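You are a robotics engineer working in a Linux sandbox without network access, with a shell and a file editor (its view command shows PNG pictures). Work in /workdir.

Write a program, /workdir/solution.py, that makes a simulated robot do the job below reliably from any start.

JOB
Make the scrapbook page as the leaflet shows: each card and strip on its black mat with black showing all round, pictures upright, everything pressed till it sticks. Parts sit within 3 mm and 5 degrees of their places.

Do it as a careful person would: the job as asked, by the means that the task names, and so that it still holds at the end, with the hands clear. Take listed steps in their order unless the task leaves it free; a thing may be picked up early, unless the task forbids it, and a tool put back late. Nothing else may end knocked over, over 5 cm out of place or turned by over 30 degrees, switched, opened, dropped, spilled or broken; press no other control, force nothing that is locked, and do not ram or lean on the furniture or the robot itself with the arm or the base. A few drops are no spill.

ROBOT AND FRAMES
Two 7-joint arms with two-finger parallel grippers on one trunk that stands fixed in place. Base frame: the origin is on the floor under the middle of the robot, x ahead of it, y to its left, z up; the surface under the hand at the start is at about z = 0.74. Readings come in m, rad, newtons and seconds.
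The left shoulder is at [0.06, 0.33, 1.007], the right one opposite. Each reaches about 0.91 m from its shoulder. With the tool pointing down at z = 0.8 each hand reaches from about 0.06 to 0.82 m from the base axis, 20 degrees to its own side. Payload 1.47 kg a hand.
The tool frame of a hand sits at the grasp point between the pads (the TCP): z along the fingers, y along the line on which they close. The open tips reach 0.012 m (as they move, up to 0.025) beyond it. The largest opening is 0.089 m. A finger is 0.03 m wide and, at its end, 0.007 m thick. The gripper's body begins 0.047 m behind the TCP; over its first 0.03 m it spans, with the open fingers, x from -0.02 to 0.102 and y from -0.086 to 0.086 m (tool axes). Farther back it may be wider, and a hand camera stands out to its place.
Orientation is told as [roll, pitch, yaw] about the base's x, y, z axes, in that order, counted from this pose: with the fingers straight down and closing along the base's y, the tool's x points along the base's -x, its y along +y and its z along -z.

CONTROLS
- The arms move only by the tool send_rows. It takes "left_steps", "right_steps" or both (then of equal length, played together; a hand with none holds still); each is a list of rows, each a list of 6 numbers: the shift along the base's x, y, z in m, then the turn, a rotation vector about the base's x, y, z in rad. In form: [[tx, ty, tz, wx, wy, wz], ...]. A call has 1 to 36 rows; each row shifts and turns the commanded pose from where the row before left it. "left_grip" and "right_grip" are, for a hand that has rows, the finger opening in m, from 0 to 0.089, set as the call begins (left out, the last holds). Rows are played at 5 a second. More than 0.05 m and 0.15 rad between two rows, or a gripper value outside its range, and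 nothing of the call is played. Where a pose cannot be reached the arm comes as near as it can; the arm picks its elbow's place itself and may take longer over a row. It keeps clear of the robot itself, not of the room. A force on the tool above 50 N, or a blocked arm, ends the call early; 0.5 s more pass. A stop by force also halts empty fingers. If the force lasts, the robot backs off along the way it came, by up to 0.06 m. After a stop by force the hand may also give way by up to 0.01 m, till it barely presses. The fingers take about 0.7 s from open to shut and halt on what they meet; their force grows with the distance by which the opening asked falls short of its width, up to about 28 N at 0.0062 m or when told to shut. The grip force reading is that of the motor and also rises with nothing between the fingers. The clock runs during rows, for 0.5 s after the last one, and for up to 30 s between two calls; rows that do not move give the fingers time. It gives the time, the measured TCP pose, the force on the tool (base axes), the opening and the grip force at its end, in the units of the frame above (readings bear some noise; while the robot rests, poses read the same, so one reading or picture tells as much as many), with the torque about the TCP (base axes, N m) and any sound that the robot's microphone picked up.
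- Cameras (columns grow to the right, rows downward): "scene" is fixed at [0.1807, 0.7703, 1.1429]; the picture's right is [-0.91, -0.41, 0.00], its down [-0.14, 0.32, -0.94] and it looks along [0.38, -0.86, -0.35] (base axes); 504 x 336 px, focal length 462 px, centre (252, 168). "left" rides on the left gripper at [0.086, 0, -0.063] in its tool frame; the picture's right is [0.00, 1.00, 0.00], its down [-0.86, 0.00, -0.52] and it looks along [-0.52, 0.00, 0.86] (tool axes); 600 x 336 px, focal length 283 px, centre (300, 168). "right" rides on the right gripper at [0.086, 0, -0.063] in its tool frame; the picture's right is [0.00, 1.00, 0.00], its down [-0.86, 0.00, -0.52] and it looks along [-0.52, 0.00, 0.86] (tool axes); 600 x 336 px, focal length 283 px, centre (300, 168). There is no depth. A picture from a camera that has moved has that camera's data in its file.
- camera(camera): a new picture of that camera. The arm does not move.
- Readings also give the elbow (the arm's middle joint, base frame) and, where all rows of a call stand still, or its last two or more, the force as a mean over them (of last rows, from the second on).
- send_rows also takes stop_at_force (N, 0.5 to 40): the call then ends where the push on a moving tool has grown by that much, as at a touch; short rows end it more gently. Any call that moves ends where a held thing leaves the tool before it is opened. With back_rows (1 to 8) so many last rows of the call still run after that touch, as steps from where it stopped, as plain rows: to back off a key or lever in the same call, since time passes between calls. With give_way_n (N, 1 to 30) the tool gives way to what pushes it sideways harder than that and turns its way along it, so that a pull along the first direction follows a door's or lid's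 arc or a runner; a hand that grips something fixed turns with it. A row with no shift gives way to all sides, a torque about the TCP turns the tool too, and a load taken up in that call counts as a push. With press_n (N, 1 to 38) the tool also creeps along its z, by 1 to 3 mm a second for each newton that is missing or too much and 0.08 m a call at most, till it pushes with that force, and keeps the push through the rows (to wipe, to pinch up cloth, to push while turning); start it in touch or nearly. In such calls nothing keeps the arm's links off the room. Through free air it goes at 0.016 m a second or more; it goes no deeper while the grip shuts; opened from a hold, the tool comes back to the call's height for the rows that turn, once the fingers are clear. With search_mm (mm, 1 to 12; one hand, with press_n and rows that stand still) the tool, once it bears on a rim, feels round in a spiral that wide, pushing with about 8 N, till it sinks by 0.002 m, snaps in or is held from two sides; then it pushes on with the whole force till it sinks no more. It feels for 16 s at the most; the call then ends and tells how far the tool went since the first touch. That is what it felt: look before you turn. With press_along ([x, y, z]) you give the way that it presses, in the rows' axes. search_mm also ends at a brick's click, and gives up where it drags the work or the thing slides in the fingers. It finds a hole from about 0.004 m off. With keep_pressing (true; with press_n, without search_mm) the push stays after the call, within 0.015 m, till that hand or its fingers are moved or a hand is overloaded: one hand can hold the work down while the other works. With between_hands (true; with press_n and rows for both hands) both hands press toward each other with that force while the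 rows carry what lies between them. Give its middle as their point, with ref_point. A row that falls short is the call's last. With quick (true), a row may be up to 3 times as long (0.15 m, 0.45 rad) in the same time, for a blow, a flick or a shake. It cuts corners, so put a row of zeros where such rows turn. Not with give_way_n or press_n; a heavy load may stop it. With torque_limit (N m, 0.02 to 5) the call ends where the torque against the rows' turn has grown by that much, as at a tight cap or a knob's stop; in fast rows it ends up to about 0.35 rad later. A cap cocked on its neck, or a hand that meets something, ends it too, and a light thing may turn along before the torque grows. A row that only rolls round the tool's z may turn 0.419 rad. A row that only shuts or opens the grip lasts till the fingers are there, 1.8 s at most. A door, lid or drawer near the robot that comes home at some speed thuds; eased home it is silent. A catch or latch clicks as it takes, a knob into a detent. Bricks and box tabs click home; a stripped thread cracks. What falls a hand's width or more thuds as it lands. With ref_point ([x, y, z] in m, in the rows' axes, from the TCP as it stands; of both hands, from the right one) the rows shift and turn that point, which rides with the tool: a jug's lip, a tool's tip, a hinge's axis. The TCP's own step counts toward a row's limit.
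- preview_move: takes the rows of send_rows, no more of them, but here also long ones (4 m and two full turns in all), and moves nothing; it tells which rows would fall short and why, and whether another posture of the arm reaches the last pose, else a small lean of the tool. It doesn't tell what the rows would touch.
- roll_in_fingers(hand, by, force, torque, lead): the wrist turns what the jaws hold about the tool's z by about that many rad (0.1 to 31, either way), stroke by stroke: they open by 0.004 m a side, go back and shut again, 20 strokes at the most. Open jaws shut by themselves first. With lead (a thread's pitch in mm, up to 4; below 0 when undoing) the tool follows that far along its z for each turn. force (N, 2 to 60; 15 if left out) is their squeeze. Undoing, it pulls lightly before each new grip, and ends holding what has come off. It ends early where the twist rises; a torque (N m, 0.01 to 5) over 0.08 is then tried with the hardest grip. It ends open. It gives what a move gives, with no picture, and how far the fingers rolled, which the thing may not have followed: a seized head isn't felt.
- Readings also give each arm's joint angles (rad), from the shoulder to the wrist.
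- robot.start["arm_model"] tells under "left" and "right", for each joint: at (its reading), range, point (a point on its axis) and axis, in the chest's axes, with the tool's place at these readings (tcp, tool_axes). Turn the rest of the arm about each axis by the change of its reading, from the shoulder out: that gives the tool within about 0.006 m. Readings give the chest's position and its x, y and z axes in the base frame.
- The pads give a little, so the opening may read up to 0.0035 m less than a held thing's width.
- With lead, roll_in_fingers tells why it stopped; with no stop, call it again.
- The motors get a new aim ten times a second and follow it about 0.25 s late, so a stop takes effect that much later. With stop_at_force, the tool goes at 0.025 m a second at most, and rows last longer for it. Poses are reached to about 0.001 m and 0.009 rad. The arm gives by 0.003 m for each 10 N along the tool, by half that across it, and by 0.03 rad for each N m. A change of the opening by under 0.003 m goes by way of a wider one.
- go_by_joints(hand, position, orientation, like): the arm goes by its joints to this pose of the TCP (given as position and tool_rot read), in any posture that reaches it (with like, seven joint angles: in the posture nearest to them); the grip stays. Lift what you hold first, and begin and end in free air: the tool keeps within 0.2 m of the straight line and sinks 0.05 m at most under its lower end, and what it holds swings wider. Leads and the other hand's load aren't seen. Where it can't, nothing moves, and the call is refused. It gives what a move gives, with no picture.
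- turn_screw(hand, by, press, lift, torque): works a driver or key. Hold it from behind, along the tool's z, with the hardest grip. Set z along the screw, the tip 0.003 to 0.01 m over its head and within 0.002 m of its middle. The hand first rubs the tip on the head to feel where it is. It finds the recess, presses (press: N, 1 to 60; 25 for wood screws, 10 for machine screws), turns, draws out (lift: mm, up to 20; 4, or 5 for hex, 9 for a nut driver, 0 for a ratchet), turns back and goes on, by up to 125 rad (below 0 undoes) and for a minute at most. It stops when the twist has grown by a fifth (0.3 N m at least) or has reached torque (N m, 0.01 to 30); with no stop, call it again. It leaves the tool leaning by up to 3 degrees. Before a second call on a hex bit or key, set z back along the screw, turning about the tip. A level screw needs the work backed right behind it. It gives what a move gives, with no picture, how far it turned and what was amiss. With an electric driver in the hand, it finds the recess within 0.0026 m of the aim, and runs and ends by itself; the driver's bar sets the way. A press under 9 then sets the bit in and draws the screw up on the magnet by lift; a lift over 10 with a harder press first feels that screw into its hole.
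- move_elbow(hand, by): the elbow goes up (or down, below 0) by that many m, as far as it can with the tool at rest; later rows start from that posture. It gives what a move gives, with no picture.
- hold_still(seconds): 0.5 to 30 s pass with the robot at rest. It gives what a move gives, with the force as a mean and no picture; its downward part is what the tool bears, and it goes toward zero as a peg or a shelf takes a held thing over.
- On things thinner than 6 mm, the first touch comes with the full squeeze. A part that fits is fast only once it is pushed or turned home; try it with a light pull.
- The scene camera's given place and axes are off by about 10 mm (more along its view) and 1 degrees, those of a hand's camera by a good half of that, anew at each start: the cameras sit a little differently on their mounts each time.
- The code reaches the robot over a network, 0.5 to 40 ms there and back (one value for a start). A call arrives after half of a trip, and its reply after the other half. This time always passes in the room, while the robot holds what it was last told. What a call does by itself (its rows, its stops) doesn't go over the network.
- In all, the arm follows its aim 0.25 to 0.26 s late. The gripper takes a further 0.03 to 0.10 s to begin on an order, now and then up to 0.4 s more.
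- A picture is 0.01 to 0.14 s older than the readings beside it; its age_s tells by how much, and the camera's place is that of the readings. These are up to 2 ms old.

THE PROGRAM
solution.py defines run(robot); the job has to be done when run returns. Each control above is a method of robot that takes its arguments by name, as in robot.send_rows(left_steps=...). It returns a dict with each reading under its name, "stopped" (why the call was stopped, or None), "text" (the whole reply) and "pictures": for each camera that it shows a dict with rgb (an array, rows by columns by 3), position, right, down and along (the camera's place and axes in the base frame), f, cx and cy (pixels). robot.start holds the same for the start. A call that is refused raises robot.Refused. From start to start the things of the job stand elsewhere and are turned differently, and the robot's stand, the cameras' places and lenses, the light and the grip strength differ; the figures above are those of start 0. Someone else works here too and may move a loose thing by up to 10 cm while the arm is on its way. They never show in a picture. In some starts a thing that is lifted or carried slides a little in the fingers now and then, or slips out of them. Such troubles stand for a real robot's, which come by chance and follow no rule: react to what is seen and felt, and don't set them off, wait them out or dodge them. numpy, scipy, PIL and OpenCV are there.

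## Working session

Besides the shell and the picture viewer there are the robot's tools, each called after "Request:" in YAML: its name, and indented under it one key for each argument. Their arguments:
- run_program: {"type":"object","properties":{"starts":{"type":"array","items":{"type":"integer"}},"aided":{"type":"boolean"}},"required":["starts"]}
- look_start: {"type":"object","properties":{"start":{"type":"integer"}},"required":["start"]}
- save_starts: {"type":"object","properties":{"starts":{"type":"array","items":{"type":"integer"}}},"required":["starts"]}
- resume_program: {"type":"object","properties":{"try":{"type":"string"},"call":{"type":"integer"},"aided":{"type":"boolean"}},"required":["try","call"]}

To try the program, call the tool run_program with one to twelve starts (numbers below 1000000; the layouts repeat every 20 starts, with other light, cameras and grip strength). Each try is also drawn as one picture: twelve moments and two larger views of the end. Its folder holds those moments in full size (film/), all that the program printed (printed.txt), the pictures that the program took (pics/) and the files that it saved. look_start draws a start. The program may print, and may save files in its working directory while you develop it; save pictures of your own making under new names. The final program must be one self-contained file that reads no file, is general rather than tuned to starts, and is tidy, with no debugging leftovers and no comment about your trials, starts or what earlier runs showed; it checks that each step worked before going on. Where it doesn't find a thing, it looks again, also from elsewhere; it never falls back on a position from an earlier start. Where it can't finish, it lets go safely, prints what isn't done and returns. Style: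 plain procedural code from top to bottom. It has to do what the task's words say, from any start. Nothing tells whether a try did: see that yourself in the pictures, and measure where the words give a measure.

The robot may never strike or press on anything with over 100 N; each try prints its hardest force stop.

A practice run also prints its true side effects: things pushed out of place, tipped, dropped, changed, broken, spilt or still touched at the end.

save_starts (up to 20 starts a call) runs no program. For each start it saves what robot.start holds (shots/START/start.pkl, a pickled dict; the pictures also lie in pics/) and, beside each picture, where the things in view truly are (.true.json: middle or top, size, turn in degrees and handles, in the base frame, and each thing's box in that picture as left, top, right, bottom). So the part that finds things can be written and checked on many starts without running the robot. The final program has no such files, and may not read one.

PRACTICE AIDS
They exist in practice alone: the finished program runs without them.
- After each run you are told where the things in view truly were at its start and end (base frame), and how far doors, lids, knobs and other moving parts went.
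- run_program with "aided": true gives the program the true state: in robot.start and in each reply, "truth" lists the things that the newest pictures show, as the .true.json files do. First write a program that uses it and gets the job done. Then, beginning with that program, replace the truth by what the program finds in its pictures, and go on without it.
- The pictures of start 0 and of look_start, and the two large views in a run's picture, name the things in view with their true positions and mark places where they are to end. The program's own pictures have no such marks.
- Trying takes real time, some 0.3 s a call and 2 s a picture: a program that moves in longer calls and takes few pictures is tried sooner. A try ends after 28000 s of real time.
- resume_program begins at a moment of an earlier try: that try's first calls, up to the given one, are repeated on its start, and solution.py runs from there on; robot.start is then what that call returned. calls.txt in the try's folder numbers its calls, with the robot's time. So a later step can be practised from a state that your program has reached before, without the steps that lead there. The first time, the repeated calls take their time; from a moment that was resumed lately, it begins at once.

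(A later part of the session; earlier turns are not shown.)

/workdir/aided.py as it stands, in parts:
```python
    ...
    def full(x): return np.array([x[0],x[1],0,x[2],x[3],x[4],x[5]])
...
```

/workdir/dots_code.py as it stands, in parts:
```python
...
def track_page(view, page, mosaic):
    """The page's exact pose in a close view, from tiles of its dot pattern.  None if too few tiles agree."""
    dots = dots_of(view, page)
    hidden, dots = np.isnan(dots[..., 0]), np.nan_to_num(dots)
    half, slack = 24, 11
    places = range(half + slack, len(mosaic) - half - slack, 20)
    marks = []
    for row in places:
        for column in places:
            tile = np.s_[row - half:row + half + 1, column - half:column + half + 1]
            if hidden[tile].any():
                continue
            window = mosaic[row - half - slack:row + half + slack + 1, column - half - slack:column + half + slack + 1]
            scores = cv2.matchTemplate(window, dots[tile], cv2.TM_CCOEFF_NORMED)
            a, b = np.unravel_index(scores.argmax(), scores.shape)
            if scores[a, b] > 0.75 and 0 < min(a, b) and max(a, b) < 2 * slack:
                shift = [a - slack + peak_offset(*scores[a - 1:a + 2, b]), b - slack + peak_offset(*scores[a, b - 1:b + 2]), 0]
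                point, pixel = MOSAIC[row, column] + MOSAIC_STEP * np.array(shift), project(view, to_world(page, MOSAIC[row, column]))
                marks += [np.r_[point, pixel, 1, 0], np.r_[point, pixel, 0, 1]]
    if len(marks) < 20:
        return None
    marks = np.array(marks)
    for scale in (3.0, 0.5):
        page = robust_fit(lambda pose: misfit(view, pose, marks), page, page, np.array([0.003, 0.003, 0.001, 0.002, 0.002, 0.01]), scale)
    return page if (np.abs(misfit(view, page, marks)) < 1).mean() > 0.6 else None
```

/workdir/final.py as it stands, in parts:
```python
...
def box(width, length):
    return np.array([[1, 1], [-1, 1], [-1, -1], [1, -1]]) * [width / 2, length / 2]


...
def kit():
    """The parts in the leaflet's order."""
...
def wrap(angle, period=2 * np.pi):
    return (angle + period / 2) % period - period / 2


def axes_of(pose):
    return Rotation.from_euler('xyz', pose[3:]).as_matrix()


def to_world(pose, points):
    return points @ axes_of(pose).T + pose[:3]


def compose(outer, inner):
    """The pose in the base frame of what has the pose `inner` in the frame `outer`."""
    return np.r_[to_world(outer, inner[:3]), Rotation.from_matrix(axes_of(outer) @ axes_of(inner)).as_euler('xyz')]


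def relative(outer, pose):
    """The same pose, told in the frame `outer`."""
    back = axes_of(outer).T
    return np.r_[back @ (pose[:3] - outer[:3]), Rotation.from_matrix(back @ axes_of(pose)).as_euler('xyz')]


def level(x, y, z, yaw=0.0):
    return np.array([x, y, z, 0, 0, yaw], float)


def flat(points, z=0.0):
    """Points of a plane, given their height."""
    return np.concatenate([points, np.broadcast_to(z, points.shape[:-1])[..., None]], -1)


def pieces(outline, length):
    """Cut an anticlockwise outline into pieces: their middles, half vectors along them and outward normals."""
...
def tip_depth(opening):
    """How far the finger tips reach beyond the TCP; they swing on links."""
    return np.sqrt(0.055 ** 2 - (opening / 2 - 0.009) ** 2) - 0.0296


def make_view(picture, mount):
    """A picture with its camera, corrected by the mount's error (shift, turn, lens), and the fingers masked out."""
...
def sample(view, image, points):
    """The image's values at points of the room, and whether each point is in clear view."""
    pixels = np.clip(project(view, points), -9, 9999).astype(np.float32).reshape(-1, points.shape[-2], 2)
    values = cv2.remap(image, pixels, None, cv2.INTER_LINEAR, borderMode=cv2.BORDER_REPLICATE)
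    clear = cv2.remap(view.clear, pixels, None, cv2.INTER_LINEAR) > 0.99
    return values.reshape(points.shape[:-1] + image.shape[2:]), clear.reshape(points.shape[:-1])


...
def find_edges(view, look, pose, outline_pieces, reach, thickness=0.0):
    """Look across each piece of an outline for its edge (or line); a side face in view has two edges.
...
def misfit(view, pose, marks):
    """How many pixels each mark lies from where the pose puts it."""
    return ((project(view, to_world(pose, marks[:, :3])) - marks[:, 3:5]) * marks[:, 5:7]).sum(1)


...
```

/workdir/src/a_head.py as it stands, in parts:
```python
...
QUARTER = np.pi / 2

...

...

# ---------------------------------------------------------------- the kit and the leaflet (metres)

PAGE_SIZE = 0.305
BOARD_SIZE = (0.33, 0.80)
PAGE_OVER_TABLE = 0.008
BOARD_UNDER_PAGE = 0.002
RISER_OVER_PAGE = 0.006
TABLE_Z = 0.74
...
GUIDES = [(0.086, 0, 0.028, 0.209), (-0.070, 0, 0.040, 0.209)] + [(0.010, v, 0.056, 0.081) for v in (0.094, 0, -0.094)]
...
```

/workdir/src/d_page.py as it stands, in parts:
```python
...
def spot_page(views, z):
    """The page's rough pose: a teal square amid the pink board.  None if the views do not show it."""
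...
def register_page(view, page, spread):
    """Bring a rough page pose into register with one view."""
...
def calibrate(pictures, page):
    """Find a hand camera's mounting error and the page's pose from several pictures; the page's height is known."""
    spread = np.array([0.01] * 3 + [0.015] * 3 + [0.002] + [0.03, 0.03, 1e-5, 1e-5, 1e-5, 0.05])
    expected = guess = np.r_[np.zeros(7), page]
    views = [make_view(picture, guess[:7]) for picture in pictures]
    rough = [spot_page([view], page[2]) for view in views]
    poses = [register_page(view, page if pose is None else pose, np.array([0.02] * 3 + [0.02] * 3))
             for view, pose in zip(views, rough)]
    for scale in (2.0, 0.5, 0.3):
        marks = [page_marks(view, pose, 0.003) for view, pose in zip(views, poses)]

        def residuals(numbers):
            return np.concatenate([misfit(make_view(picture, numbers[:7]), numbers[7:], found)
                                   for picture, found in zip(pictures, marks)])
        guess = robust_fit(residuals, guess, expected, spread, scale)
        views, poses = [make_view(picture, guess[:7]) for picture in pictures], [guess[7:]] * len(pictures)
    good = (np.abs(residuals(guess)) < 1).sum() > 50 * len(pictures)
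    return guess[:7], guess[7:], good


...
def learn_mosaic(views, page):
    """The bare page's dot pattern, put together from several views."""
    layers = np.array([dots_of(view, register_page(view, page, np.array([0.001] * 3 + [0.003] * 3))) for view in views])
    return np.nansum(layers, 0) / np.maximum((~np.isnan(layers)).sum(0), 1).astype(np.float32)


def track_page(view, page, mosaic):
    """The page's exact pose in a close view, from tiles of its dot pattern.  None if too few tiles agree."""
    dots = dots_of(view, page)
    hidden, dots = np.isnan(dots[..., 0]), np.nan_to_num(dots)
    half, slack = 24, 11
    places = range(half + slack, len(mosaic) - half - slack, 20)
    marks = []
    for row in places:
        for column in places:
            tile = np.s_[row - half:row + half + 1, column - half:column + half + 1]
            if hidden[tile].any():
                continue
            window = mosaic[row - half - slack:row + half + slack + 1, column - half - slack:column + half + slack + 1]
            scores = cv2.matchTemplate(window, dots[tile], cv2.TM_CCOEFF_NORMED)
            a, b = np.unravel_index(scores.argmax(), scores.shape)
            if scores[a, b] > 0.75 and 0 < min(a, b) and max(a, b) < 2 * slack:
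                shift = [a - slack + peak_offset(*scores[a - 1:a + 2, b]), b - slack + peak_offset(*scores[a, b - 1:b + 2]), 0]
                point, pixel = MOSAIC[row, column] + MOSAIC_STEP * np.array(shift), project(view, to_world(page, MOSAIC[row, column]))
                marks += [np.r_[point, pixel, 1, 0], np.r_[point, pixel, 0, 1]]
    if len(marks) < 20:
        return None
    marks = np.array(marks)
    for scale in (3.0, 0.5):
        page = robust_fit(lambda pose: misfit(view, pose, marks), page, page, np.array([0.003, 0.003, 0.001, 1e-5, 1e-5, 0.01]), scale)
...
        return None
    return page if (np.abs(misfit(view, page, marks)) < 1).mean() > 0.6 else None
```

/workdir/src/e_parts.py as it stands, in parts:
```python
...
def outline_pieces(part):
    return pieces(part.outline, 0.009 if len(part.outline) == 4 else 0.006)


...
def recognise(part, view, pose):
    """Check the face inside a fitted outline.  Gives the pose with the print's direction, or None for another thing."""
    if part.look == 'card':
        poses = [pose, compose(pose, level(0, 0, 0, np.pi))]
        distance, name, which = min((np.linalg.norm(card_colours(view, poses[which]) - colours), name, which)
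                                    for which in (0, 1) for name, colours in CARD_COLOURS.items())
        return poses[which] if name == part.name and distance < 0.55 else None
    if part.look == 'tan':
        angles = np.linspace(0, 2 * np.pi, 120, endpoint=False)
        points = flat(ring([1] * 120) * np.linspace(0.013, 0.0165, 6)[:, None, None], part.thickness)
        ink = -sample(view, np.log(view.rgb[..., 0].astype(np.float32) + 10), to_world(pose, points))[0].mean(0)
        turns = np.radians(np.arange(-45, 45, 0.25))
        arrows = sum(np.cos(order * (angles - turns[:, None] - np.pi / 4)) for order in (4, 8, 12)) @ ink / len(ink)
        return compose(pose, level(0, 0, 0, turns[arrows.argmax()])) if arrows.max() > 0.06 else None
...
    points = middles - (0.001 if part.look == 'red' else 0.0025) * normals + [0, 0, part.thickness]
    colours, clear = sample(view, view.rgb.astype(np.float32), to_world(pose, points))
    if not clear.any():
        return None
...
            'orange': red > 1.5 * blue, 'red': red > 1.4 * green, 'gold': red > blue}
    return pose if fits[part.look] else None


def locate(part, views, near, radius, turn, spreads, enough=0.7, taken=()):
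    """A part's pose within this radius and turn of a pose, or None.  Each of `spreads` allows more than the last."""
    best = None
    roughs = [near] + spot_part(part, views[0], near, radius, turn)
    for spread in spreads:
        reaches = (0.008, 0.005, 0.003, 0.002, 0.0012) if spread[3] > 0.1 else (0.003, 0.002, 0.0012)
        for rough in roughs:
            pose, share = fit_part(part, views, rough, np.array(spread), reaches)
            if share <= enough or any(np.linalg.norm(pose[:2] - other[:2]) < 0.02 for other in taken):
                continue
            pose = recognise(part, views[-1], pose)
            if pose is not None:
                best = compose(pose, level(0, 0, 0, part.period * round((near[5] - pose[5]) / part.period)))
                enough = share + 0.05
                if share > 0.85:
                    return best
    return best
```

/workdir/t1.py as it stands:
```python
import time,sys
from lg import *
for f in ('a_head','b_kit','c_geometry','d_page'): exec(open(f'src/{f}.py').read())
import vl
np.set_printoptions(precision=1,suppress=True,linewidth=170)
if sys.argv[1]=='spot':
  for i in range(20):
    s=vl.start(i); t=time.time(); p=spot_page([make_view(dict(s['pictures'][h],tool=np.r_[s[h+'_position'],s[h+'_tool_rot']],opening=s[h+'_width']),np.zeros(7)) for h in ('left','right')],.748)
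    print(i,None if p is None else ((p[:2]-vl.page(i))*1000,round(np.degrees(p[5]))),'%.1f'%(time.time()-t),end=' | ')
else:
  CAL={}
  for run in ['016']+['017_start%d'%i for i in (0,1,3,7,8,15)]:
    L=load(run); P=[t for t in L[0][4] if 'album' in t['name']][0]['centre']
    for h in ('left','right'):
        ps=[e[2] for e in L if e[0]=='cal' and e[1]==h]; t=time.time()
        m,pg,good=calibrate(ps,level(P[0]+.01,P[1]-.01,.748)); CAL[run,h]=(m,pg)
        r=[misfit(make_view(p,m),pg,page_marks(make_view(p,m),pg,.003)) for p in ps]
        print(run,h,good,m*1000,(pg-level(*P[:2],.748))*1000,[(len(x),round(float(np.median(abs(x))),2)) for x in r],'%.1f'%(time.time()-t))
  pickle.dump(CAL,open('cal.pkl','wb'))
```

```bash
cd /workdir; python3 - <<'E'
s=open('src/e_parts.py').read()
a=s.index("    points = flat(part.outline * np.linspace(0.2, 0.8, 9)"); b=s.index("def locate")
s=s[:a]+'''    middles, _, normals = outline_pieces(part)
    points = middles - min(0.002, part.width / 30 if part.look == 'red' else 1) * normals + [0, 0, part.thickness]
    colours, clear = sample(view, view.rgb.astype(np.float32), to_world(pose, points))
    if not clear.any():
        return None
    red, green, blue = colour = np.median(colours[clear], 0)
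    fits = {'black': np.percentile(colours[clear, 0] - colours[clear, 1], 80) < 12 and colour.max() < 60,
            'grey': colour.min() > max(50, 0.72 * colour.max()),
            'orange': red > 1.5 * blue, 'red': red > 1.4 * green, 'gold': red > blue}
    return pose if fits[part.look] else None


'''+s[b:]
s=s.replace("min(0.002, part.width / 30 if part.look == 'red' else 1)","(0.001 if part.look == 'red' else 0.0025)")
open('src/e_parts.py','w').write(s)
E
cat > src/f_arms.py <<'E'

# ---------------------------------------------------------------- moving the arms (poses in the page's frame)

def tool(job, hand):
    reading = np.r_[job.reading[hand + '_position'], job.reading[hand + '_tool_rot']]
    return relative(job.hands[hand].page, reading)


def behind(tips, opening):
    """The TCP's pose that puts the middle between the finger tips at this pose."""
    return compose(tips, level(0, 0, tip_depth(opening)))


def stretch(job, hand, pose):
    """For a level arm reaching to a pose: its length, its bearing and the angle of its last joint."""
    x, y, _, _, _, yaw = compose(job.hands[hand].page, pose)
    ahead, aside = x - SHOULDER[0], SHOULDER[1] - SIDE[hand] * y
    bearing = np.arctan2(aside, ahead)
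    return np.hypot(ahead, aside), bearing, wrap(SIDE[hand] * yaw + bearing - np.pi)


def reachable(job, hand, pose):
    """Whether the arm gets there with its gripper and camera clear of the leaflet behind the page."""
    length, _, wrist = stretch(job, hand, pose)
    body = to_world(pose, flat(box(0.122, 0.172) - [0.041, 0], 0.047))
    return 0.15 < length < REACH and abs(wrist) < 2.88 and (body[:, 0] < 0.185 + 0.45 * body[:, 2]).all()


def send(job, hand, rows, opening=None, **options):
    """Play rows given in the base frame; tells why they stopped early, if they did."""
    options[hand + '_steps'] = np.array(rows, float).tolist()
    if opening is not None:
        options[hand + '_grip'] = float(np.clip(opening, 0, WIDEST))
    job.reading = job.robot.send_rows(**options)
    return job.reading['stopped']


def glide(job, hand, goal, step=0.04, opening=None, **options):
    """Go straight to a pose, turning the way that the wrist allows.  False if the move was stopped."""
    start = tool(job, hand)
    _, bearing, wrist = np.subtract(stretch(job, hand, goal), stretch(job, hand, start))
    start, goal = (compose(job.hands[hand].page, pose) for pose in (start, goal))
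    change = np.r_[goal[:5] - start[:5], SIDE[hand] * (wrist - bearing)]
    count = int(max(np.linalg.norm(change[:3]) / step, np.linalg.norm(change[3:]) / 0.12)) + 1
    turns = Rotation.from_euler('xyz', start[3:] + np.outer(np.linspace(0, 1, count + 1), change[3:]))
    rows = np.c_[np.tile(change[:3] / count, (count, 1)), (turns[1:] * turns[:-1].inv()).as_rotvec()]
    return not any(send(job, hand, rows[first:first + 36], opening, **options) for first in range(0, count, 36))


def settle(job, hand, goal, lever):
    """Correct the small lag of the arm, for a thing that reaches `lever` from the tool.  False at a touch."""
    for _ in range(6):
        error = relative(goal, tool(job, hand))
        if np.linalg.norm(error[:2]) + lever * abs(error[5]) < 0.0006 and abs(error[2]) < 0.0007:
            break
        if not glide(job, hand, goal, 0.002, stop_at_force=3):
            return False
    return True


def rise(job, hand, height):
    """Lift the tool straight up, gently at first, until the TCP is this high over the page."""
    missing = height - tool(job, hand)[2]
    if missing > 0.002:
        steps = np.diff(np.minimum(np.r_[0, 0.003, 0.008, np.arange(0.02, missing + 0.03, 0.03)], missing))
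        send(job, hand, np.outer(steps, [0, 0, 1, 0, 0, 0]))


def joint_pose(model, joints):
    """The tool's place (from the chest) and axes at these joint angles."""
    place, axes = np.array(model['tcp']), np.array(model['tool_axes']).T
    for angle, at, axis, point in list(zip(joints, model['at'], model['axis'], model['point']))[::-1]:
        turn = Rotation.from_rotvec(np.array(axis) * (angle - at)).as_matrix()
        place, axes = point + turn @ (place - point), turn @ axes
    return place, axes


def travel(job, hand, goal):
    """Go high over the work to a level pose, with the elbow upright."""
    rise(job, hand, 0.11)
    _, bearing, wrist = stretch(job, hand, goal)
    pose = compose(job.hands[hand].page, goal)

    def misses(angles):
        place, axes = joint_pose(job.robot.start['arm_model'][hand], np.insert(angles, 2, 0))
        turn = Rotation.from_matrix(axes @ (axes_of(pose) * [-1, 1, -1]).T).as_rotvec()
        return np.r_[place + job.reading['chest position'] - pose[:3], 0.2 * turn]
    posture = np.insert(least_squares(misses, [bearing, 0.3, 1.8, 0, 1, wrist]).x, 2, 0)
    try:
        job.reading = job.robot.go_by_joints(hand=hand, position=pose[:3].tolist(), orientation=pose[3:].tolist(),
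                                             like=posture.tolist())
    except job.robot.Refused:
        glide(job, hand, goal)


def park(job, hand):
    if not job.hands[hand].parked:
        page = job.hands[hand].page
        travel(job, hand, relative(page, level(0.42, page[1] + SIDE[hand] * 0.41, 1.03, SIDE[hand] * QUARTER)))
        job.hands[hand].parked = True


def come_over(job, hand, goal, opening):
    """Bring an empty hand to a high pose, after the other has made room."""
    park(job, 'left' if hand == 'right' else 'right')
    job.hands[hand].parked = False
    travel(job, hand, goal)
    send(job, hand, [STILL] * 3, opening)


def touch_down(job, hand, spot, slack):
    """Set the shut finger tips on a surface that is known within `slack`.  False if they meet nothing there."""
    goal = behind(spot, 0)
    if not glide(job, hand, goal + UP * slack, 0.005, stop_at_force=3):
        return False
    glide(job, hand, goal - UP * slack, 0.001, stop_at_force=2)
    return bool(job.reading['stopped'])
E
cat > src/g_plan.py <<'E'

# ---------------------------------------------------------------- choosing a grip

def height_map(job, without):
    """The heights of the board, the page, its corner fences, the risers and the parts, in millimetre cells."""
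    heights = np.full((2 * MAP_HALF,) * 2, -PAGE_OVER_TABLE, np.float32)
    tops = [flat(box(*BOARD_SIZE), -BOARD_UNDER_PAGE), flat(box(PAGE_SIZE, PAGE_SIZE))]
    tops += [flat(FENCE * corner, RISER_OVER_PAGE) for corner in box(2, 2)] + job.risers
    tops += [to_world(part.pose, flat(part.outline, part.thickness)) for part in job.parts
             if part is not without and part.seen]
    for top in sorted(tops, key=lambda top: top[:, 2].max()):
        cv2.fillPoly(heights, [np.int32(top[:, 1::-1] * 1000 + MAP_HALF + 0.5)], float(top[:, 2].max()))
    return heights


def height_at(heights, points):
    cells = np.clip(np.int32(points[..., :2] * 1000 + MAP_HALF + 0.5), 0, len(heights) - 1)
    return heights[cells[..., 0], cells[..., 1]]


def headroom(heights, tips, width):
    """How high the finger tips are over what lies where they open and shut."""
    aside = width / 2 + np.linspace(0.001, FINGER_GAP + 0.008, 6)
    soles = to_world(tips, flat(np.stack(np.meshgrid(np.linspace(-0.016, 0.016, 12), np.r_[aside, -aside]), -1)))
    return (soles[..., 2] - height_at(heights, soles)).min()


def holds(part):
    """Ways to hold a part: the pose between the finger tips in its own frame, the width, and how awkward it is."""
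    size = np.ptp(part.outline, axis=0)
    for turn in QUARTER + np.arange(0, 2 * np.pi - 0.01, {'tan': np.pi / 6, 'gold': np.pi / 5}.get(part.look, QUARTER)):
        along, across = to_world(level(0, 0, 0, -turn), flat(part.outline))[:, :2].T
        width, middle = np.ptp(across), (across.max() + across.min()) / 2
        if width > WIDEST - 2 * FINGER_GAP + 1e-4:
            continue
        touching = along[np.abs(across - middle) > width / 2 - 0.0005]
        centre = (touching.max() + touching.min()) / 2
        # A long strip is held off its middle, so that the camera sees one end.
        shifts = {-0.035: 0, -0.06: 2, 0: 4, 0.04: 5} if size.max() > 0.1 else {0: 0, -0.3 * size.min(): 2, 0.3 * size.min(): 2}
        for shift, awkward in shifts.items():
            if shift == 0 or len(part.outline) == 4:
                yield compose(level(0, 0, 0, turn), level(centre + shift, middle, 0)), width, awkward + 100 * (width - size.min())


def plan_move(job, part, start, goal, heights):
    """The best way for one hand to take a part from one pose to another, or None."""
    best = None
    for number, (hold, width, awkward) in enumerate(holds(part)):
        for lean in (True, False) if np.abs(start[3:5]).max() > 0.04 else (False,):
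            grip = grip_at(part, start, hold, width, lean, heights)
            release = compose(goal, relative(start, grip.tips))
            drop = max(0, -headroom(heights, release, width))
            for hand in SIDE:
                poses = [behind(tips, width) for tips in (grip.tips, release)]
                if grip.bite < 0.001 or not all(reachable(job, hand, pose) for pose in poses):
                    continue
                lengths, _, wrists = np.transpose([stretch(job, hand, pose) for pose in poses])
                cost = (awkward + 1000 * (drop + 2 * (FULL_BITE - grip.bite) + 4 * max(0, 0.0035 - grip.bite))
                        + 10 * lengths.max() + 0.3 * np.abs(wrists).max() + 0.5 * np.ptp(wrists)
                        + 4 * part.misses.count((number, lean)))
                if best is None or cost < best.cost:
                    best = SimpleNamespace(cost=cost, hand=hand, hold=hold, width=width, lean=lean, goal=goal,
                                           way=(number, lean), tips=grip.tips)
    return best


def grip_at(part, pose, hold, width, lean, heights):
    """Where the tips go for a hold, upright or leaning with the part, and how far below its top edge that is."""
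    tips = compose(pose, hold)
    edges = to_world(tips, np.array([[0, side * width / 2, part.thickness] for side in (1, -1)]))
    if not lean:
        tips[3:5] = 0
    tips = compose(tips, level(0, 0, ((edges - tips[:3]) @ axes_of(tips))[:, 2].min() - FULL_BITE))
    blocked = max(0, -headroom(heights, tips, width))
    return SimpleNamespace(tips=compose(tips, level(0, 0, blocked)), bite=FULL_BITE - blocked, grounded=blocked > 0)


def plan_carry(job, part, goal):
    """A plan straight to the goal or, failing a good one, to a resting place from which there is one."""
    heights = height_map(job, part)
    best = plan_move(job, part, part.pose, goal, heights)
    if best is not None and best.cost < 22:
        return best
    for u, v in RESTING_PLACES:
        for yaw in QUARTER * np.arange(4):
            rest = level(u, v, 0, yaw)
            under = height_at(heights, to_world(rest, flat(part.outline * np.linspace(0, 1.1, 12)[:, None, None])))
            rest[2] = under.max()
            if under[:4].min() < rest[2] - 0.001:
                continue
            first = plan_move(job, part, part.pose, rest, heights)
            second = first and plan_move(job, part, rest, goal, heights)
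            if second:
                first.cost += second.cost - 8
                best = first if best is None or first.cost < best.cost else best
    return best
E
cat > src/h_job.py <<'E'

# ---------------------------------------------------------------- getting to know the scene

def photo(job, hand, picture=None):
    """A hand camera's picture, with the pose and opening of its fingers."""
    picture = picture or job.robot.camera(camera=hand)['pictures'][hand]
    return dict(picture, tool=np.r_[job.reading[hand + '_position'], job.reading[hand + '_tool_rot']],
                opening=job.reading[hand + '_width'])


def look(job, hand, track=False, masked=True):
    """A new view in the page's frame.  With `track` it first updates the page's pose; None if the page is not there."""
    arm = job.hands[hand]
    picture = photo(job, hand)
    view = make_view(picture, arm.mount)
    if track:
        page = track_page(view, arm.page, arm.mosaic)
        if page is None:
            return None
        arm.page = page
    if not masked:
        view.clear[:] = 1
    view.origin, view.axes = (view.origin - arm.page[:3]) @ axes_of(arm.page), axes_of(arm.page).T @ view.axes
    return view


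def find_page(job):
    """Find the page roughly: in the first pictures, or else from other places."""
    views = [make_view(photo(job, hand, job.reading['pictures'][hand]), np.zeros(7)) for hand in SIDE]
    page = spot_page(views, TABLE_Z + PAGE_OVER_TABLE)
    for hand, u in (('left', -0.05), ('right', -0.05), ('left', 0.05), ('right', 0.05)):
        if page is None:
            come_over(job, hand, level(u, 0, 0.3, SIDE[hand] * QUARTER), WIDEST)
            views.append(make_view(photo(job, hand), np.zeros(7)))
            page = spot_page(views, TABLE_Z + PAGE_OVER_TABLE)
    for arm in job.hands.values():
        arm.page = arm.page if page is None else page
    return page is not None


def learn_page(job, hand):
    """Calibrate a hand's camera on the bare page, whose height the finger tips feel."""
    arm, side = job.hands[hand], SIDE[hand]
    for higher in (0, 0.02, 0.04):
        pictures = []
        for u, v, z, turns in ((0, -0.04, 0.18, 1), (0.03, 0, 0.16, 2), (-0.01, 0.05, 0.15, 3), (-0.03, 0.03, 0.10, 1)):
            come_over(job, hand, level(u, side * v, z + higher, side * turns * QUARTER), WIDEST)
            pictures.append(photo(job, hand))
        glide(job, hand, level(u, side * v, 0.06, side * QUARTER), opening=0)
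        if not touch_down(job, hand, level(u, side * v, 0, side * QUARTER), 0.012):
            continue
        arm.page = compose(arm.page, level(0, 0, tool(job, hand)[2] - tip_depth(0) + TOUCH_SINK))
        rise(job, hand, 0.06)
        arm.mount, arm.page, good = calibrate(pictures, arm.page)
        if good:
            arm.mosaic = learn_mosaic([make_view(picture, arm.mount) for picture in pictures], arm.page)
            return True
    return False


def refind_page(job, hand):
    """Find the page again from high over it, in case the board has been moved."""
    arm = job.hands[hand]
    rise(job, hand, 0.11)
    for v, z in ((0, 0.18), (0.06, 0.26), (-0.06, 0.26)):
        glide(job, hand, level(-0.02, v, z, SIDE[hand] * QUARTER))
        view = make_view(photo(job, hand), arm.mount)
        page = spot_page([view], arm.page[2])
        if page is not None:
            page = track_page(view, register_page(view, page, np.array([0.02, 0.02, 0.001, 1e-5, 1e-5, 0.05])), arm.mosaic)
        if page is not None:
            moves = {name: relative(arm.page, other.page) for name, other in job.hands.items()}
            for name, other in job.hands.items():
                other.page = compose(page, moves[name])
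            return True
    return False


def vantage(job, spot, height, yaws):
    """A hand and a pose from which its camera has this spot in clear view, or None."""
    for back in (0, 0.05, 0.1):
        for yaw in yaws:
            for hand in sorted(SIDE, key=lambda hand: stretch(job, hand, level(*spot[:2], 0))[0]):
                pose = compose(level(spot[0] - back, spot[1], height, yaw), level(0.01, 0, 0))
                if reachable(job, hand, pose):
                    return hand, pose
    return None


def search(job, wanted):
    """Look for parts that are not accounted for: round the first one's last place, then all over the board."""
    spots = [wanted[0].pose[:2]] * 2 if wanted[0].pose is not None else []
    spots += [(0, v) for v in (0.28, -0.28, 0.28, -0.28, 0.1, -0.1, 0.45, -0.42)] + [(-0.17, v) for v in (0.25, 0, -0.25)]
    for number, spot in enumerate(spots):
        outward = QUARTER if spot[1] > 0 else -QUARTER
        repeats = sum(np.array_equal(spot, other) for other in spots[:number])
        choice = vantage(job, spot, 0.19, [outward, -outward, np.pi][repeats:])
        if all(part.seen for part in wanted) or choice is None:
            continue
        come_over(job, *choice, WIDEST)
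        view = look(job, choice[0])
        for part in wanted:
            if not part.seen:
                near = level(*spot, RISER_OVER_PAGE - 0.002, part.first_turn if part.pose is None else part.pose[5])
                taken = [other.pose for other in job.parts if other.seen and other.look == part.look]
                pose = locate(part, [view], near, 0.17, np.pi, (LYING, TILTED) if len(wanted) == 1 else (LYING,), taken=taken)
                if pose is not None:
                    part.pose, part.seen = pose, True
    return all(part.seen for part in wanted)


# ---------------------------------------------------------------- handling one part

def radius(part):
    return np.linalg.norm(part.outline, axis=1).max()


def backing(job, part):
    """The black mat or strip on which a part belongs, or None."""
    return next((other for other in job.parts if other.base < part.base and (other.place == part.place).all()), None)


def aim(job, part):
    """Where to lay a part: its place or, on a backing, halfway to where that really lies."""
    place, under = level(*part.place, part.base), backing(job, part)
    if under is not None:
        place[:2], place[5] = (place[:2] + under.pose[:2]) / 2, wrap(under.pose[5], np.pi) / 2
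    return place


def misplacement(job, part):
    """How far a part's worst corner lies from its place or from the middle of its backing."""
    corners = flat(box(*np.maximum(np.ptp(part.outline, axis=0), 0.05)))
    places, under = [level(*part.place, part.base)], backing(job, part)
    if under is not None:
        places.append(level(*under.pose[:2], part.base, wrap(under.pose[5], np.pi)))
    return max(np.linalg.norm((to_world(part.pose, corners) - to_world(place, corners)) * [1, 1, 0.5], axis=1).max()
               for place in places)


def over(pose, height):
    return level(pose[0], pose[1], height, pose[5])


def holding(job, plan):
    return abs(job.reading[plan.hand + '_width'] - plan.width) < 0.004


def pick(job, part, plan):
    """Measure a part from two heights and take it.  Gives its pose in the tool's frame, or None."""
    hand, opening = plan.hand, plan.width + 2 * FINGER_GAP
    come_over(job, hand, over(plan.tips, 0.12), WIDEST)
    views = [look(job, hand)]
    heights = height_map(job, part)
    glide(job, hand, over(plan.tips, max(heights.max(), part.pose[2] + 0.015) + 0.04))
    views.append(look(job, hand))
    pose = locate(part, views, part.pose, 0.02, 0.2, (LYING, TILTED))
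    if pose is None:
        part.seen = False
        return None
    moved, part.pose = np.abs(relative(part.pose, pose) / [0.008, 0.008, 0.005, 0.08, 0.08, 0.1]).max() > 1, pose
    if moved:
        return None
    grip = grip_at(part, pose, plan.hold, plan.width, plan.lean, heights)
    part.misses.append(plan.way)
    ready = behind(compose(grip.tips, level(0, 0, grip.bite + 0.004)), opening)
    glide(job, hand, ready + UP * 0.005, opening=opening)
    settle(job, hand, ready, radius(part) / 3)
    goal = behind(grip.tips, plan.width)
    glide(job, hand, compose(goal, level(0, 0, -0.003 * grip.grounded)), 0.001, stop_at_force=2)
    if relative(goal, tool(job, hand))[2] > 0.002:
        return None
    send(job, hand, [STILL] * 4, plan.width - SQUEEZE)
    held = relative(tool(job, hand), pose)
    held[1] -= held[1] - relative(plan.hold, np.zeros(6))[1]
    if holding(job, plan):
        rise(job, hand, carrying_height(part, held, heights))
    part.seen = False
    return held if holding(job, plan) else None


def carrying_height(part, held, heights):
    return heights.max() + 0.015 - min(to_world(held, flat(part.outline))[:, 2].min(), -tip_depth(0))


def lay(job, part, plan, held):
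    """Carry a held part over its goal, measure it there against the page and let it down.  False if it was lost."""
    hand, heights = plan.hand, height_map(job, part)

    def release_pose():
        pose = compose(plan.goal, relative(held, np.zeros(6)))
        tips = compose(pose, level(0, 0, -tip_depth(plan.width)))
        return pose + UP * (0.0007 + max(0, -headroom(heights, tips, plan.width)))
    for _ in range(3):
        above = release_pose()
        glide(job, hand, np.r_[above[:2], max(carrying_height(part, held, heights), above[2]), above[3:]])
        if holding(job, plan):
            glide(job, hand, above + UP * 0.004, 0.005, stop_at_force=3)
        if not holding(job, plan):
            break
        view = look(job, hand, track=True, masked=part.look == 'black')
        if view is None:
            refind_page(job, hand)
            continue
        here = tool(job, hand)
        pose = locate(part, [view], compose(here, held), 0.015, 0.25, (HELD,), 0.4)
        held = held if pose is None else relative(here, pose)
        settle(job, hand, release_pose() + UP * 0.003, radius(part))
        glide(job, hand, release_pose(), 0.001, stop_at_force=2)
        settle(job, hand, release_pose(), radius(part))
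        break
    part.pose = compose(tool(job, hand), held)
    arrived = holding(job, plan)
    if arrived:
        part.pose[2:5], part.misses = plan.goal[2:5], []
    return arrived


def let_go(job, hand):
    send(job, hand, [STILL] * 3, job.reading[hand + '_width'] + 2 * FINGER_GAP)
    rise(job, hand, 0.06)


def check(job, part, hand, stance):
    """Measure a part that should lie flat on the page."""
    part.seen = False
    for height in (0.085, 0.12):
        if not part.seen:
            glide(job, hand, over(stance, height), opening=WIDEST)
            view = look(job, hand, track=True)
            pose = view and locate(part, [view], part.pose, 0.015, 0.2, (PLACED,))
            if pose is not None:
                part.pose, part.seen = pose, True


def press(job, part):
    """Press a part down with the shut fingers, a strip in three places, and measure it again."""
    spots = [0, 0.07, -0.07] if radius(part) > 0.1 else [0]
    for hand in sorted(SIDE, key=lambda hand: job.hands[hand].parked):
        turns = sorted(QUARTER * np.array([1, -1]), key=lambda turn: abs(wrap(turn - tool(job, hand)[5])))
        for turn in turns + ([0, np.pi] if radius(part) < 0.1 else []):
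            tips = [compose(part.pose, level(0, v, part.thickness, turn)) * [1, 1, 1, 0, 0, 1] for v in spots]
            stance = compose(tips[0], level(-0.035 * (len(spots) > 1), 0, 0))
            if not all(reachable(job, hand, behind(pose, 0)) for pose in tips):
                continue
            if job.hands[hand].parked or abs(wrap(turn - tool(job, hand)[5])) > 0.5:
                come_over(job, hand, over(stance, 0.11), 0)
            pressed = True
            for spot in tips:
                glide(job, hand, behind(spot, 0) + UP * 0.02, opening=0)
                send(job, hand, [STILL] * 3)
                if touch_down(job, hand, spot, 0.004):
                    send(job, hand, [STILL] * 12, press_n=PRESS_FORCE, give_way_n=1)
                    pressed &= abs(job.reading[hand + '_ft_force'][2]) > 0.7 * PRESS_FORCE
                    send(job, hand, [STILL] * 6, press_n=3, give_way_n=1)
                else:
                    pressed = False
                rise(job, hand, spot[2] + 0.045)
            check(job, part, hand, stance)
            return pressed
    return False


def take_handiest_mat(job, part):
    """The small mats are alike: give this place the one that is easiest to bring."""
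    mats = [other for other in job.parts if other.name.endswith(' mat') and other.seen and not other.done]

    def cost(mat):
        plan = plan_move(job, mat, mat.pose, aim(job, part), height_map(job, mat))
        return np.inf if plan is None else plan.cost
    if any(mat is part for mat in mats):
        best = min(mats, key=cost)
        part.pose, best.pose = best.pose, part.pose


def mount_part(job, part):
    """Bring a part to its place and press it, however often it has to be found and laid again."""
    take_handiest_mat(job, part)
    for attempt in range(14):
        if not part.seen and not search(job, [part]):
            return False
        allowed = min(0.0018 + 0.0001 * attempt, 0.0024)
        if misplacement(job, part) < allowed:
            if press(job, part) and part.seen and misplacement(job, part) < allowed + 0.0004:
                return True
            continue
        plan = plan_carry(job, part, aim(job, part))
        if plan is None:
            return False
        held = pick(job, part, plan)
        arrived = held is not None and lay(job, part, plan, held)
        let_go(job, plan.hand)
        if arrived:
            check(job, part, plan.hand, tool(job, plan.hand))
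        if not part.seen:
            refind_page(job, plan.hand)
    return False


# ---------------------------------------------------------------- the job

def make_page(job):
    if not find_page(job) or not all(learn_page(job, hand) for hand in SIDE):
        return
    search(job, job.parts)
    job.risers = [to_world(over(part.pose, RISER_OVER_PAGE), flat(box(*np.ptp(part.outline, axis=0) * [0.45, 0.7])))
                  for part in job.parts if part.seen]
    for part in job.parts:
        part.done = mount_part(job, part)
        if not part.done:
            return


def run(robot):
    hands = {hand: SimpleNamespace(page=level(0.48, 0, TABLE_Z + PAGE_OVER_TABLE), mount=np.zeros(7), mosaic=None, parked=False)
             for hand in SIDE}
    job = SimpleNamespace(robot=robot, reading=robot.start, hands=hands, parts=kit(), risers=[])
    try:
        make_page(job)
    except robot.Refused as refusal:
        print('The robot refused a call:', refusal)
    for hand in sorted(SIDE, key=lambda hand: job.hands[hand].parked):
        park(job, hand)
    missing = [part.name for part in job.parts if not part.done]
    print('Not done: ' + ', '.join(missing) if missing else 'The page is finished.')
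E
python3 - <<'E'
s=open('/workdir/src/a_head.py').read()
s=s.replace("# ---------------------------------------------------------------- the kit","""# ---------------------------------------------------------------- the robot (metres, newtons)

SIDE = {'left': 1, 'right': -1}
SHOULDER = (0.06, 0.33)
REACH = 0.715
WIDEST = 0.089
FINGER_GAP = 0.003      # between each open finger and the part
FULL_BITE = 0.0065      # how far below a part's top edge the tips should grip
SQUEEZE = 0.008         # how much less than a part's width the fingers are told
TOUCH_SINK = 0.0003     # how far the tips give at a light touch
PRESS_FORCE = 15
STILL = np.zeros(6)
UP = np.array([0, 0, 1.0, 0, 0, 0])
# How far a part's pose may differ from a guess, in each of its six numbers.
PLACED = (0.005, 0.005, 0.0007, 0.004, 0.004, 0.05)
LYING = (0.005, 0.005, 0.004, 0.004, 0.004, 0.05)
TILTED = (0.01, 0.01, 0.008, 0.2, 0.2, 0.1)
HELD = (0.005, 0.005, 0.001, 0.03, 0.03, 0.05)

# ---------------------------------------------------------------- the kit""")
s+='''FENCE = np.array([(153, 153), (153, 126), (159, 126), (159, 159), (126, 159), (126, 153)]) / 1000
RESTING_PLACES = [(-0.070, 0), (-0.070, 0.06), (-0.070, -0.06), (-0.122, 0)]
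MAP_HALF = 600

'''
open('/workdir/src/a_head.py','w').write(s)
s=open('/workdir/src/d_page.py').read()
s=s.replace("np.array([0.003, 0.003, 0.001, 0.002, 0.002, 0.01]), scale)\n    return page if (np.abs(misfit(view, page, marks)) < 1).mean() > 0.6 else None",
"""np.array([0.003, 0.003, 0.001, 1e-5, 1e-5, 0.01]), scale)
    border, visible = find_edges(view, 'page', page, pieces(box(PAGE_SIZE, PAGE_SIZE), 0.015), 0.003)
    if len(visible) >= 4 and (np.abs(misfit(view, page, border)) < 3).sum() < 0.3 * len(visible):
        return None
    return page if (np.abs(misfit(view, page, marks)) < 1).mean() > 0.6 else None""")
s=s.replace("[0.03, 0.03, 1e-5, 0.002, 0.002, 0.05]","[0.03, 0.03, 1e-5, 1e-5, 1e-5, 0.05]")
open('/workdir/src/d_page.py','w').write(s)
E
cat > dev.py <<'E'

# ---- development hooks
import sys as _sys, pickle as _pickle, traceback as _tb, time as _time
_G = globals(); _LOG = []; _J = [None]; _TR = [None]
np.set_printoptions(precision=1, suppress=True, linewidth=200)
def _mm(p): return np.r_[p[:3] * 1000, np.degrees(p[3:])]
def _say(*a): print('%4.0f' % _J[0].reading['t'], *a)
def _wrap(name, after, before=None):
    f = _G[name]
    def g(*a, **k):
        if before: before(*a, **k)
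        r = f(*a, **k); after(r, *a, **k); return r
    _G[name] = g
def _truth(part, near):
    if not _TR[0]: return None
    pg = [t for t in _TR[0] if 'album' in t['name']]
    key = 'small black mat' if part.name.endswith(' mat') else part.name.split()[0]
    c = [t for t in _TR[0] if key in t['name']]
    if not pg or not c: return None
    P = level(*pg[0]['centre'][:2], .748, np.radians(pg[0]['yaw']) + QUARTER)
    ps = [(relative(P, level(*t['centre'][:2], t['centre'][2] - part.thickness / 2, np.radians(t['yaw']) + QUARTER)), t['tilt']) for t in c]
    p, tilt = min(ps, key=lambda p: np.linalg.norm(p[0][:2] - near[:2]))
    if part.name == 'star': p[:3] = to_world(p, np.array([-.0019, 0, 0]))
    return '%s%s' % (_mm(p)[[0, 1, 2, 5]], ' tilt %s' % tilt if tilt else '')
def photo(job, hand, picture=None):
    _J[0] = job; new = picture is None
    if new:
        r = job.robot.camera(camera=hand); picture = r['pictures'][hand]; _TR[0] = r.get('truth')
    p = dict(picture, tool=np.r_[job.reading[hand + '_position'], job.reading[hand + '_tool_rot']], opening=job.reading[hand + '_width'])
    if new:
        arm = job.hands[hand]
        _LOG.append((_sys._getframe(1).f_code.co_name if _sys._getframe(1).f_code.co_name != 'look' else _sys._getframe(3).f_code.co_name, hand,
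                     {k: v for k, v in p.items() if k != 'rgb'}, arm.mount, arm.page, _TR[0], job.reading['t']))
        _pickle.dump(_LOG, open('log2.pkl', 'wb'))
    return p
def _sent(r, job, hand, rows, opening=None, **k):
    if r and 'as was asked' not in r: _say('   STOP', r[:60], _mm(tool(job, hand)))
    if 'sound' in job.reading['text']: _say('   SOUND', [l for l in job.reading['text'].split('\n') if 'sound' in l])
    if k.get('press_n', 0) > 3: _say('   pressing', job.reading[hand + '_ft_force'])
_wrap('send', _sent)
_wrap('look', lambda r, job, hand, track=False, **k: r is None and _say('   PAGE NOT TRACKED #%d' % (len(_LOG) - 1)))
_wrap('locate', lambda r, part, views, near, *a, **k: _say('  #%d' % (len(_LOG) - 1), _LOG[-1][0], part.name, None if r is None else _mm(r), '|', _truth(part, near if r is None else r) or '') if r is not None or _LOG[-1][0] != 'search' else None)
_wrap('plan_carry', lambda r, job, part, goal: _say(' plan', part.name, r and (r.hand, r.way, round(r.cost, 1), 'tips', _mm(r.tips), 'RELAY %s' % _mm(r.goal) if r.goal is not goal else '')))
_wrap('pick', lambda r, job, part, plan: _say(' picked' if r is not None else ' PICK FAILED', job.reading[plan.hand + '_width'], job.reading[plan.hand + '_finger_force'], None if r is None else _mm(r)))
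_wrap('lay', lambda r, job, part, plan, held: _say(' laid' if r else ' LOST', _mm(part.pose)[[0, 1, 5]], 'tip z %.1f' % ((tool(job, plan.hand)[2] - tip_depth(plan.width)) * 1e3), job.reading[plan.hand + '_ft_force']))
_wrap('check', lambda r, job, part, *a: _say(' check', part.name, part.seen, 'off %.1f' % (misplacement(job, part) * 1e3)))
_wrap('learn_page', lambda r, job, hand: _say('learn', hand, r, job.hands[hand].mount * 1e3, _mm(job.hands[hand].page)))
_wrap('refind_page', lambda r, job, hand: _say(' refind', r, _mm(job.hands[hand].page)))
_wrap('mount_part', lambda r, job, part: _say('== done' if r else '== FAILED', part.name, _mm(relative(level(*part.place, part.base), part.pose)) if part.pose is not None else ''))
def _settled(r, job, hand, goal, lever):
    _say('   settle', r, job.robot_calls if hasattr(job, 'robot_calls') else '', _mm(relative(goal, tool(job, hand)))[[0, 1, 2, 5]])
_wrap('settle', _settled)
_run = run
def run(robot):
    out = _sys.stdout; _sys.stdout = open('out.txt', 'w', buffering=1)
    try: _run(robot)
    except Exception: _tb.print_exc(file=_sys.stdout); _tb.print_exc(file=out)
    _sys.stdout = out; print(open('out.txt').read().strip().split('\n')[-1])
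E
cat > build.sh <<'E'
cd /workdir; cat src/[a-h]_*.py > final.py; if [ "$1" = final ]; then cp final.py solution.py; else cat final.py dev.py $1 > solution.py; fi; python3 -c "import solution"; wc -l final.py
E
sh build.sh; python3 t1.py cal | cut -c1-170 | head -4; python3 - <<'E'
import sys; sys.path.insert(0,'/workdir')
from final import *
import time
np.set_printoptions(precision=1,suppress=True,linewidth=170)
S=[(.115,-.332),(.005,-.332),(-.105,-.332),(.04,.374),(.04,.245),(.115,-.218),(.005,-.218),(-.105,-.218),(.04,.306),(.04,.19),(-.12,.345),(-.12,.275),(-.122,.205)]
for P in ((.58,-.06),(.38,-.11),(.58,.09),(.38,.09),(.48,-.01),(.53,.09)):
    job=SimpleNamespace(hands={h:SimpleNamespace(page=level(*P,.748)) for h in SIDE},parts=kit(),risers=[])
    for p,s in zip(job.parts,S): p.pose=level(*s,.006,p.first_turn); p.seen=True
    job.risers=[to_world(over(p.pose,.006),flat(box(*np.ptp(p.outline,axis=0)*[.45,.7]))) for p in job.parts]
    out=[];t=time.time()
    for p in job.parts:
        take_handiest_mat(job,p); g=aim(job,p)
        for k in range(3):
            pl=plan_carry(job,p,g)
            if pl is None: out.append(p.name[:5]+' NONE'); break
            out.append('%s:%s%d/%.0f%s'%(p.name[:5],pl.hand[0],round(np.degrees(pl.hold[5])),pl.cost,'' if pl.goal is g else ' RELAY%s'%(pl.goal[[0,1,2,5]]*[1e3,1e3,1e3,57.3]).round()))
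            p.pose=pl.goal
            if pl.goal is g: break
        p.done=True
    print(P,*out,'%.1fs'%(time.time()-t))
E
```

```text
1003 final.py
016 left True [-5.4 -0.6  3.2 -3.6 -0.2 -2.5 -0.9] [ 0.7 -0.3 -0.   0.   0.   0.9] [(119, 0.08), (120, 0.14), (114, 0.1), (80, 0.2)] 4.2
016 right True [ -3.9  -0.7  -9.9 -15.6  -3.5   2.8  -0.1] [-1.1 -0.2 -0.   0.  -0.  -2.3] [(115, 0.06), (117, 0.11), (111, 0.15), (77, 0.1)] 3.9
017_start0 left True [-0.6 -5.3 -5.  -0.5  6.3 -0.6 -3.6] [-0.2  1.   0.  -0.  -0.   3.3] [(118, 0.1), (119, 0.2), (119, 0.1), (86, 0.12)] 4.7
017_start0 right True [ 4.8 -1.4 -1.5 -8.  -1.8 -2.7 -1.9] [ 1.   0.  -0.  -0.  -0.   2.8] [(116, 0.1), (120, 0.11), (114, 0.11), (80, 0.13)] 4.5
(0.58, -0.06) left :r-90/10 middl:r-90/9 right:r-90/9 broad:l90/9 thin :l-90/13 beach:r-90/10 motto:r-90/9 hills:r-90/9 grey :l90/9 orang:r-90/11 aerop:l90/15 RELAY[-70.  60.   8.   0.] aerop:r-90/17 compa:l150/8 star:r-162/8 2.4s
(0.38, -0.11) left :r-90/8 middl:r-90/7 right:r90/7 broad:l90/8 thin :r-90/9 beach:r-90/8 motto:r-90/7 hills:r-90/7 grey :l90/8 orang:r-90/9 aerop:l0/10 compa:l120/7 star:r-126/7 1.5s
(0.58, 0.09) left :l90/10 middl:r-90/10 right:r-90/10 broad:l90/9 thin :l90/10 beach:r-90/8 RELAY[-70.  60.   4.   0.] beach:l90/8 motto:r-90/10 hills:r-90/9 grey :l90/9 orang:l90/10 aerop NONE compa:l180/7 star:l162/7 4.7s
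(0.38, 0.09) left :r-90/9 middl:r-90/9 right:r-90/8 broad:l-90/7 thin :l90/8 beach:r-90/9 motto:r-90/8 hills:r-90/7 grey :l90/7 orang:l90/8 aerop:l0/11 compa:l180/5 star:l162/6 1.4s
(0.48, -0.01) left :r-90/9 middl:r-90/9 right:r-90/8 broad:l90/8 thin :l90/10 beach:r-90/9 motto:r-90/8 hills:r-90/8 grey :l90/8 orang:l90/10 aerop:l90/17 compa:l150/7 star:l126/7 1.4s
(0.53, 0.09) left :l90/10 middl:r-90/10 right:r-90/9 broad:l-90/9 thin :l90/10 beach:r-90/10 motto:r-90/9 hills:r-90/9 grey :l90/9 orang:l90/10 aerop:l0/12 compa:l180/7 star:l162/7 1.6s
```

```bash
cd /workdir; sed -i 's/^REACH = 0.715/REACH = 0.725/' src/a_head.py; sed -i 's/abs(wrist) < 2.88/abs(wrist) < 2.95/' src/f_arms.py; sed -i 's/1000 \* (drop + 2 \* (FULL_BITE/1000 * (2 * drop + 2 * (FULL_BITE/' src/g_plan.py; sed -i 's/held\[1\] -= held\[1\] - relative/held[1] = relative/' src/h_job.py; sh build.sh; wc -l src/*; grep -c "^def " final.py; grep "^def " final.py | sort | uniq -d
```

```text
1003 final.py
   51 src/a_head.py
   40 src/b_kit.py
  160 src/c_geometry.py
  110 src/d_page.py
  104 src/e_parts.py
  117 src/f_arms.py
   96 src/g_plan.py
  325 src/h_job.py
 1003 total
77
```

Request:
run_program:
  starts: [7]
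  aided: true

```text
start 7: the program ran to its end; ended at 1086 s after 751 calls; force stops 0; side effects: none; picture: runs/018_start7/film.png
truly, at the start (base frame, m): thin black strip middle [0.62, 0.335, 0.756], turned 0.0 degrees; orange pattern strip middle [0.62, 0.28, 0.756], turned 0.0 degrees; small black mat middle [0.695, -0.242, 0.756], turned -90.0 degrees; small beach print middle [0.695, -0.128, 0.756], turned -90.0 degrees; small black mat middle [0.585, -0.242, 0.756], turned -90.0 degrees; motto card middle [0.585, -0.128, 0.756], turned -90.0 degrees; small black mat middle [0.475, -0.242, 0.756], turned -90.0 degrees; small hills print middle [0.475, -0.128, 0.756], turned -90.0 degrees; broad black strip middle [0.62, 0.464, 0.756], turned 0.0 degrees; grey marbled band middle [0.62, 0.396, 0.756], turned 0.0 degrees; gold chipboard star middle [0.462, 0.295, 0.757], turned -90.0 degrees; brown chipboard compass middle [0.46, 0.365, 0.756], turned -90.0 degrees; red chipboard aeroplane middle [0.46, 0.435, 0.757], turned -90.0 degrees; polka-dot album page middle [0.58, 0.09, 0.747], turned -90.0 degrees; pink project board middle [0.58, 0.09, 0.747], turned -90.0 degrees
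truly, at the end (base frame, m): thin black strip middle [0.665, 0.091, 0.75], turned -90.0 degrees; orange pattern strip middle [0.62, 0.28, 0.756], turned 0.0 degrees; small black mat middle [0.576, -0.066, 0.756], turned -90.0 degrees; small beach print middle [0.593, 0.178, 0.76], turned -88.0 degrees; small black mat middle [0.588, 0.088, 0.751], turned -91.0 degrees; motto card middle [0.595, 0.086, 0.759], turned -88.0 degrees; small black mat middle [0.59, 0.184, 0.75], turned -90.0 degrees; small hills print middle [0.59, -0.004, 0.755], turned -90.0 degrees; broad black strip middle [0.593, 0.122, 0.755], turned -88.0 degrees; grey marbled band middle [0.62, 0.396, 0.756], turned 0.0 degrees; gold chipboard star middle [0.462, 0.295, 0.757], turned -90.0 degrees; brown chipboard compass middle [0.46, 0.365, 0.756], turned -90.0 degrees; red chipboard aeroplane middle [0.46, 0.435, 0.757], turned -90.0 degrees
Not done: hills print, grey band, orange strip, aeroplane, compass, star
```

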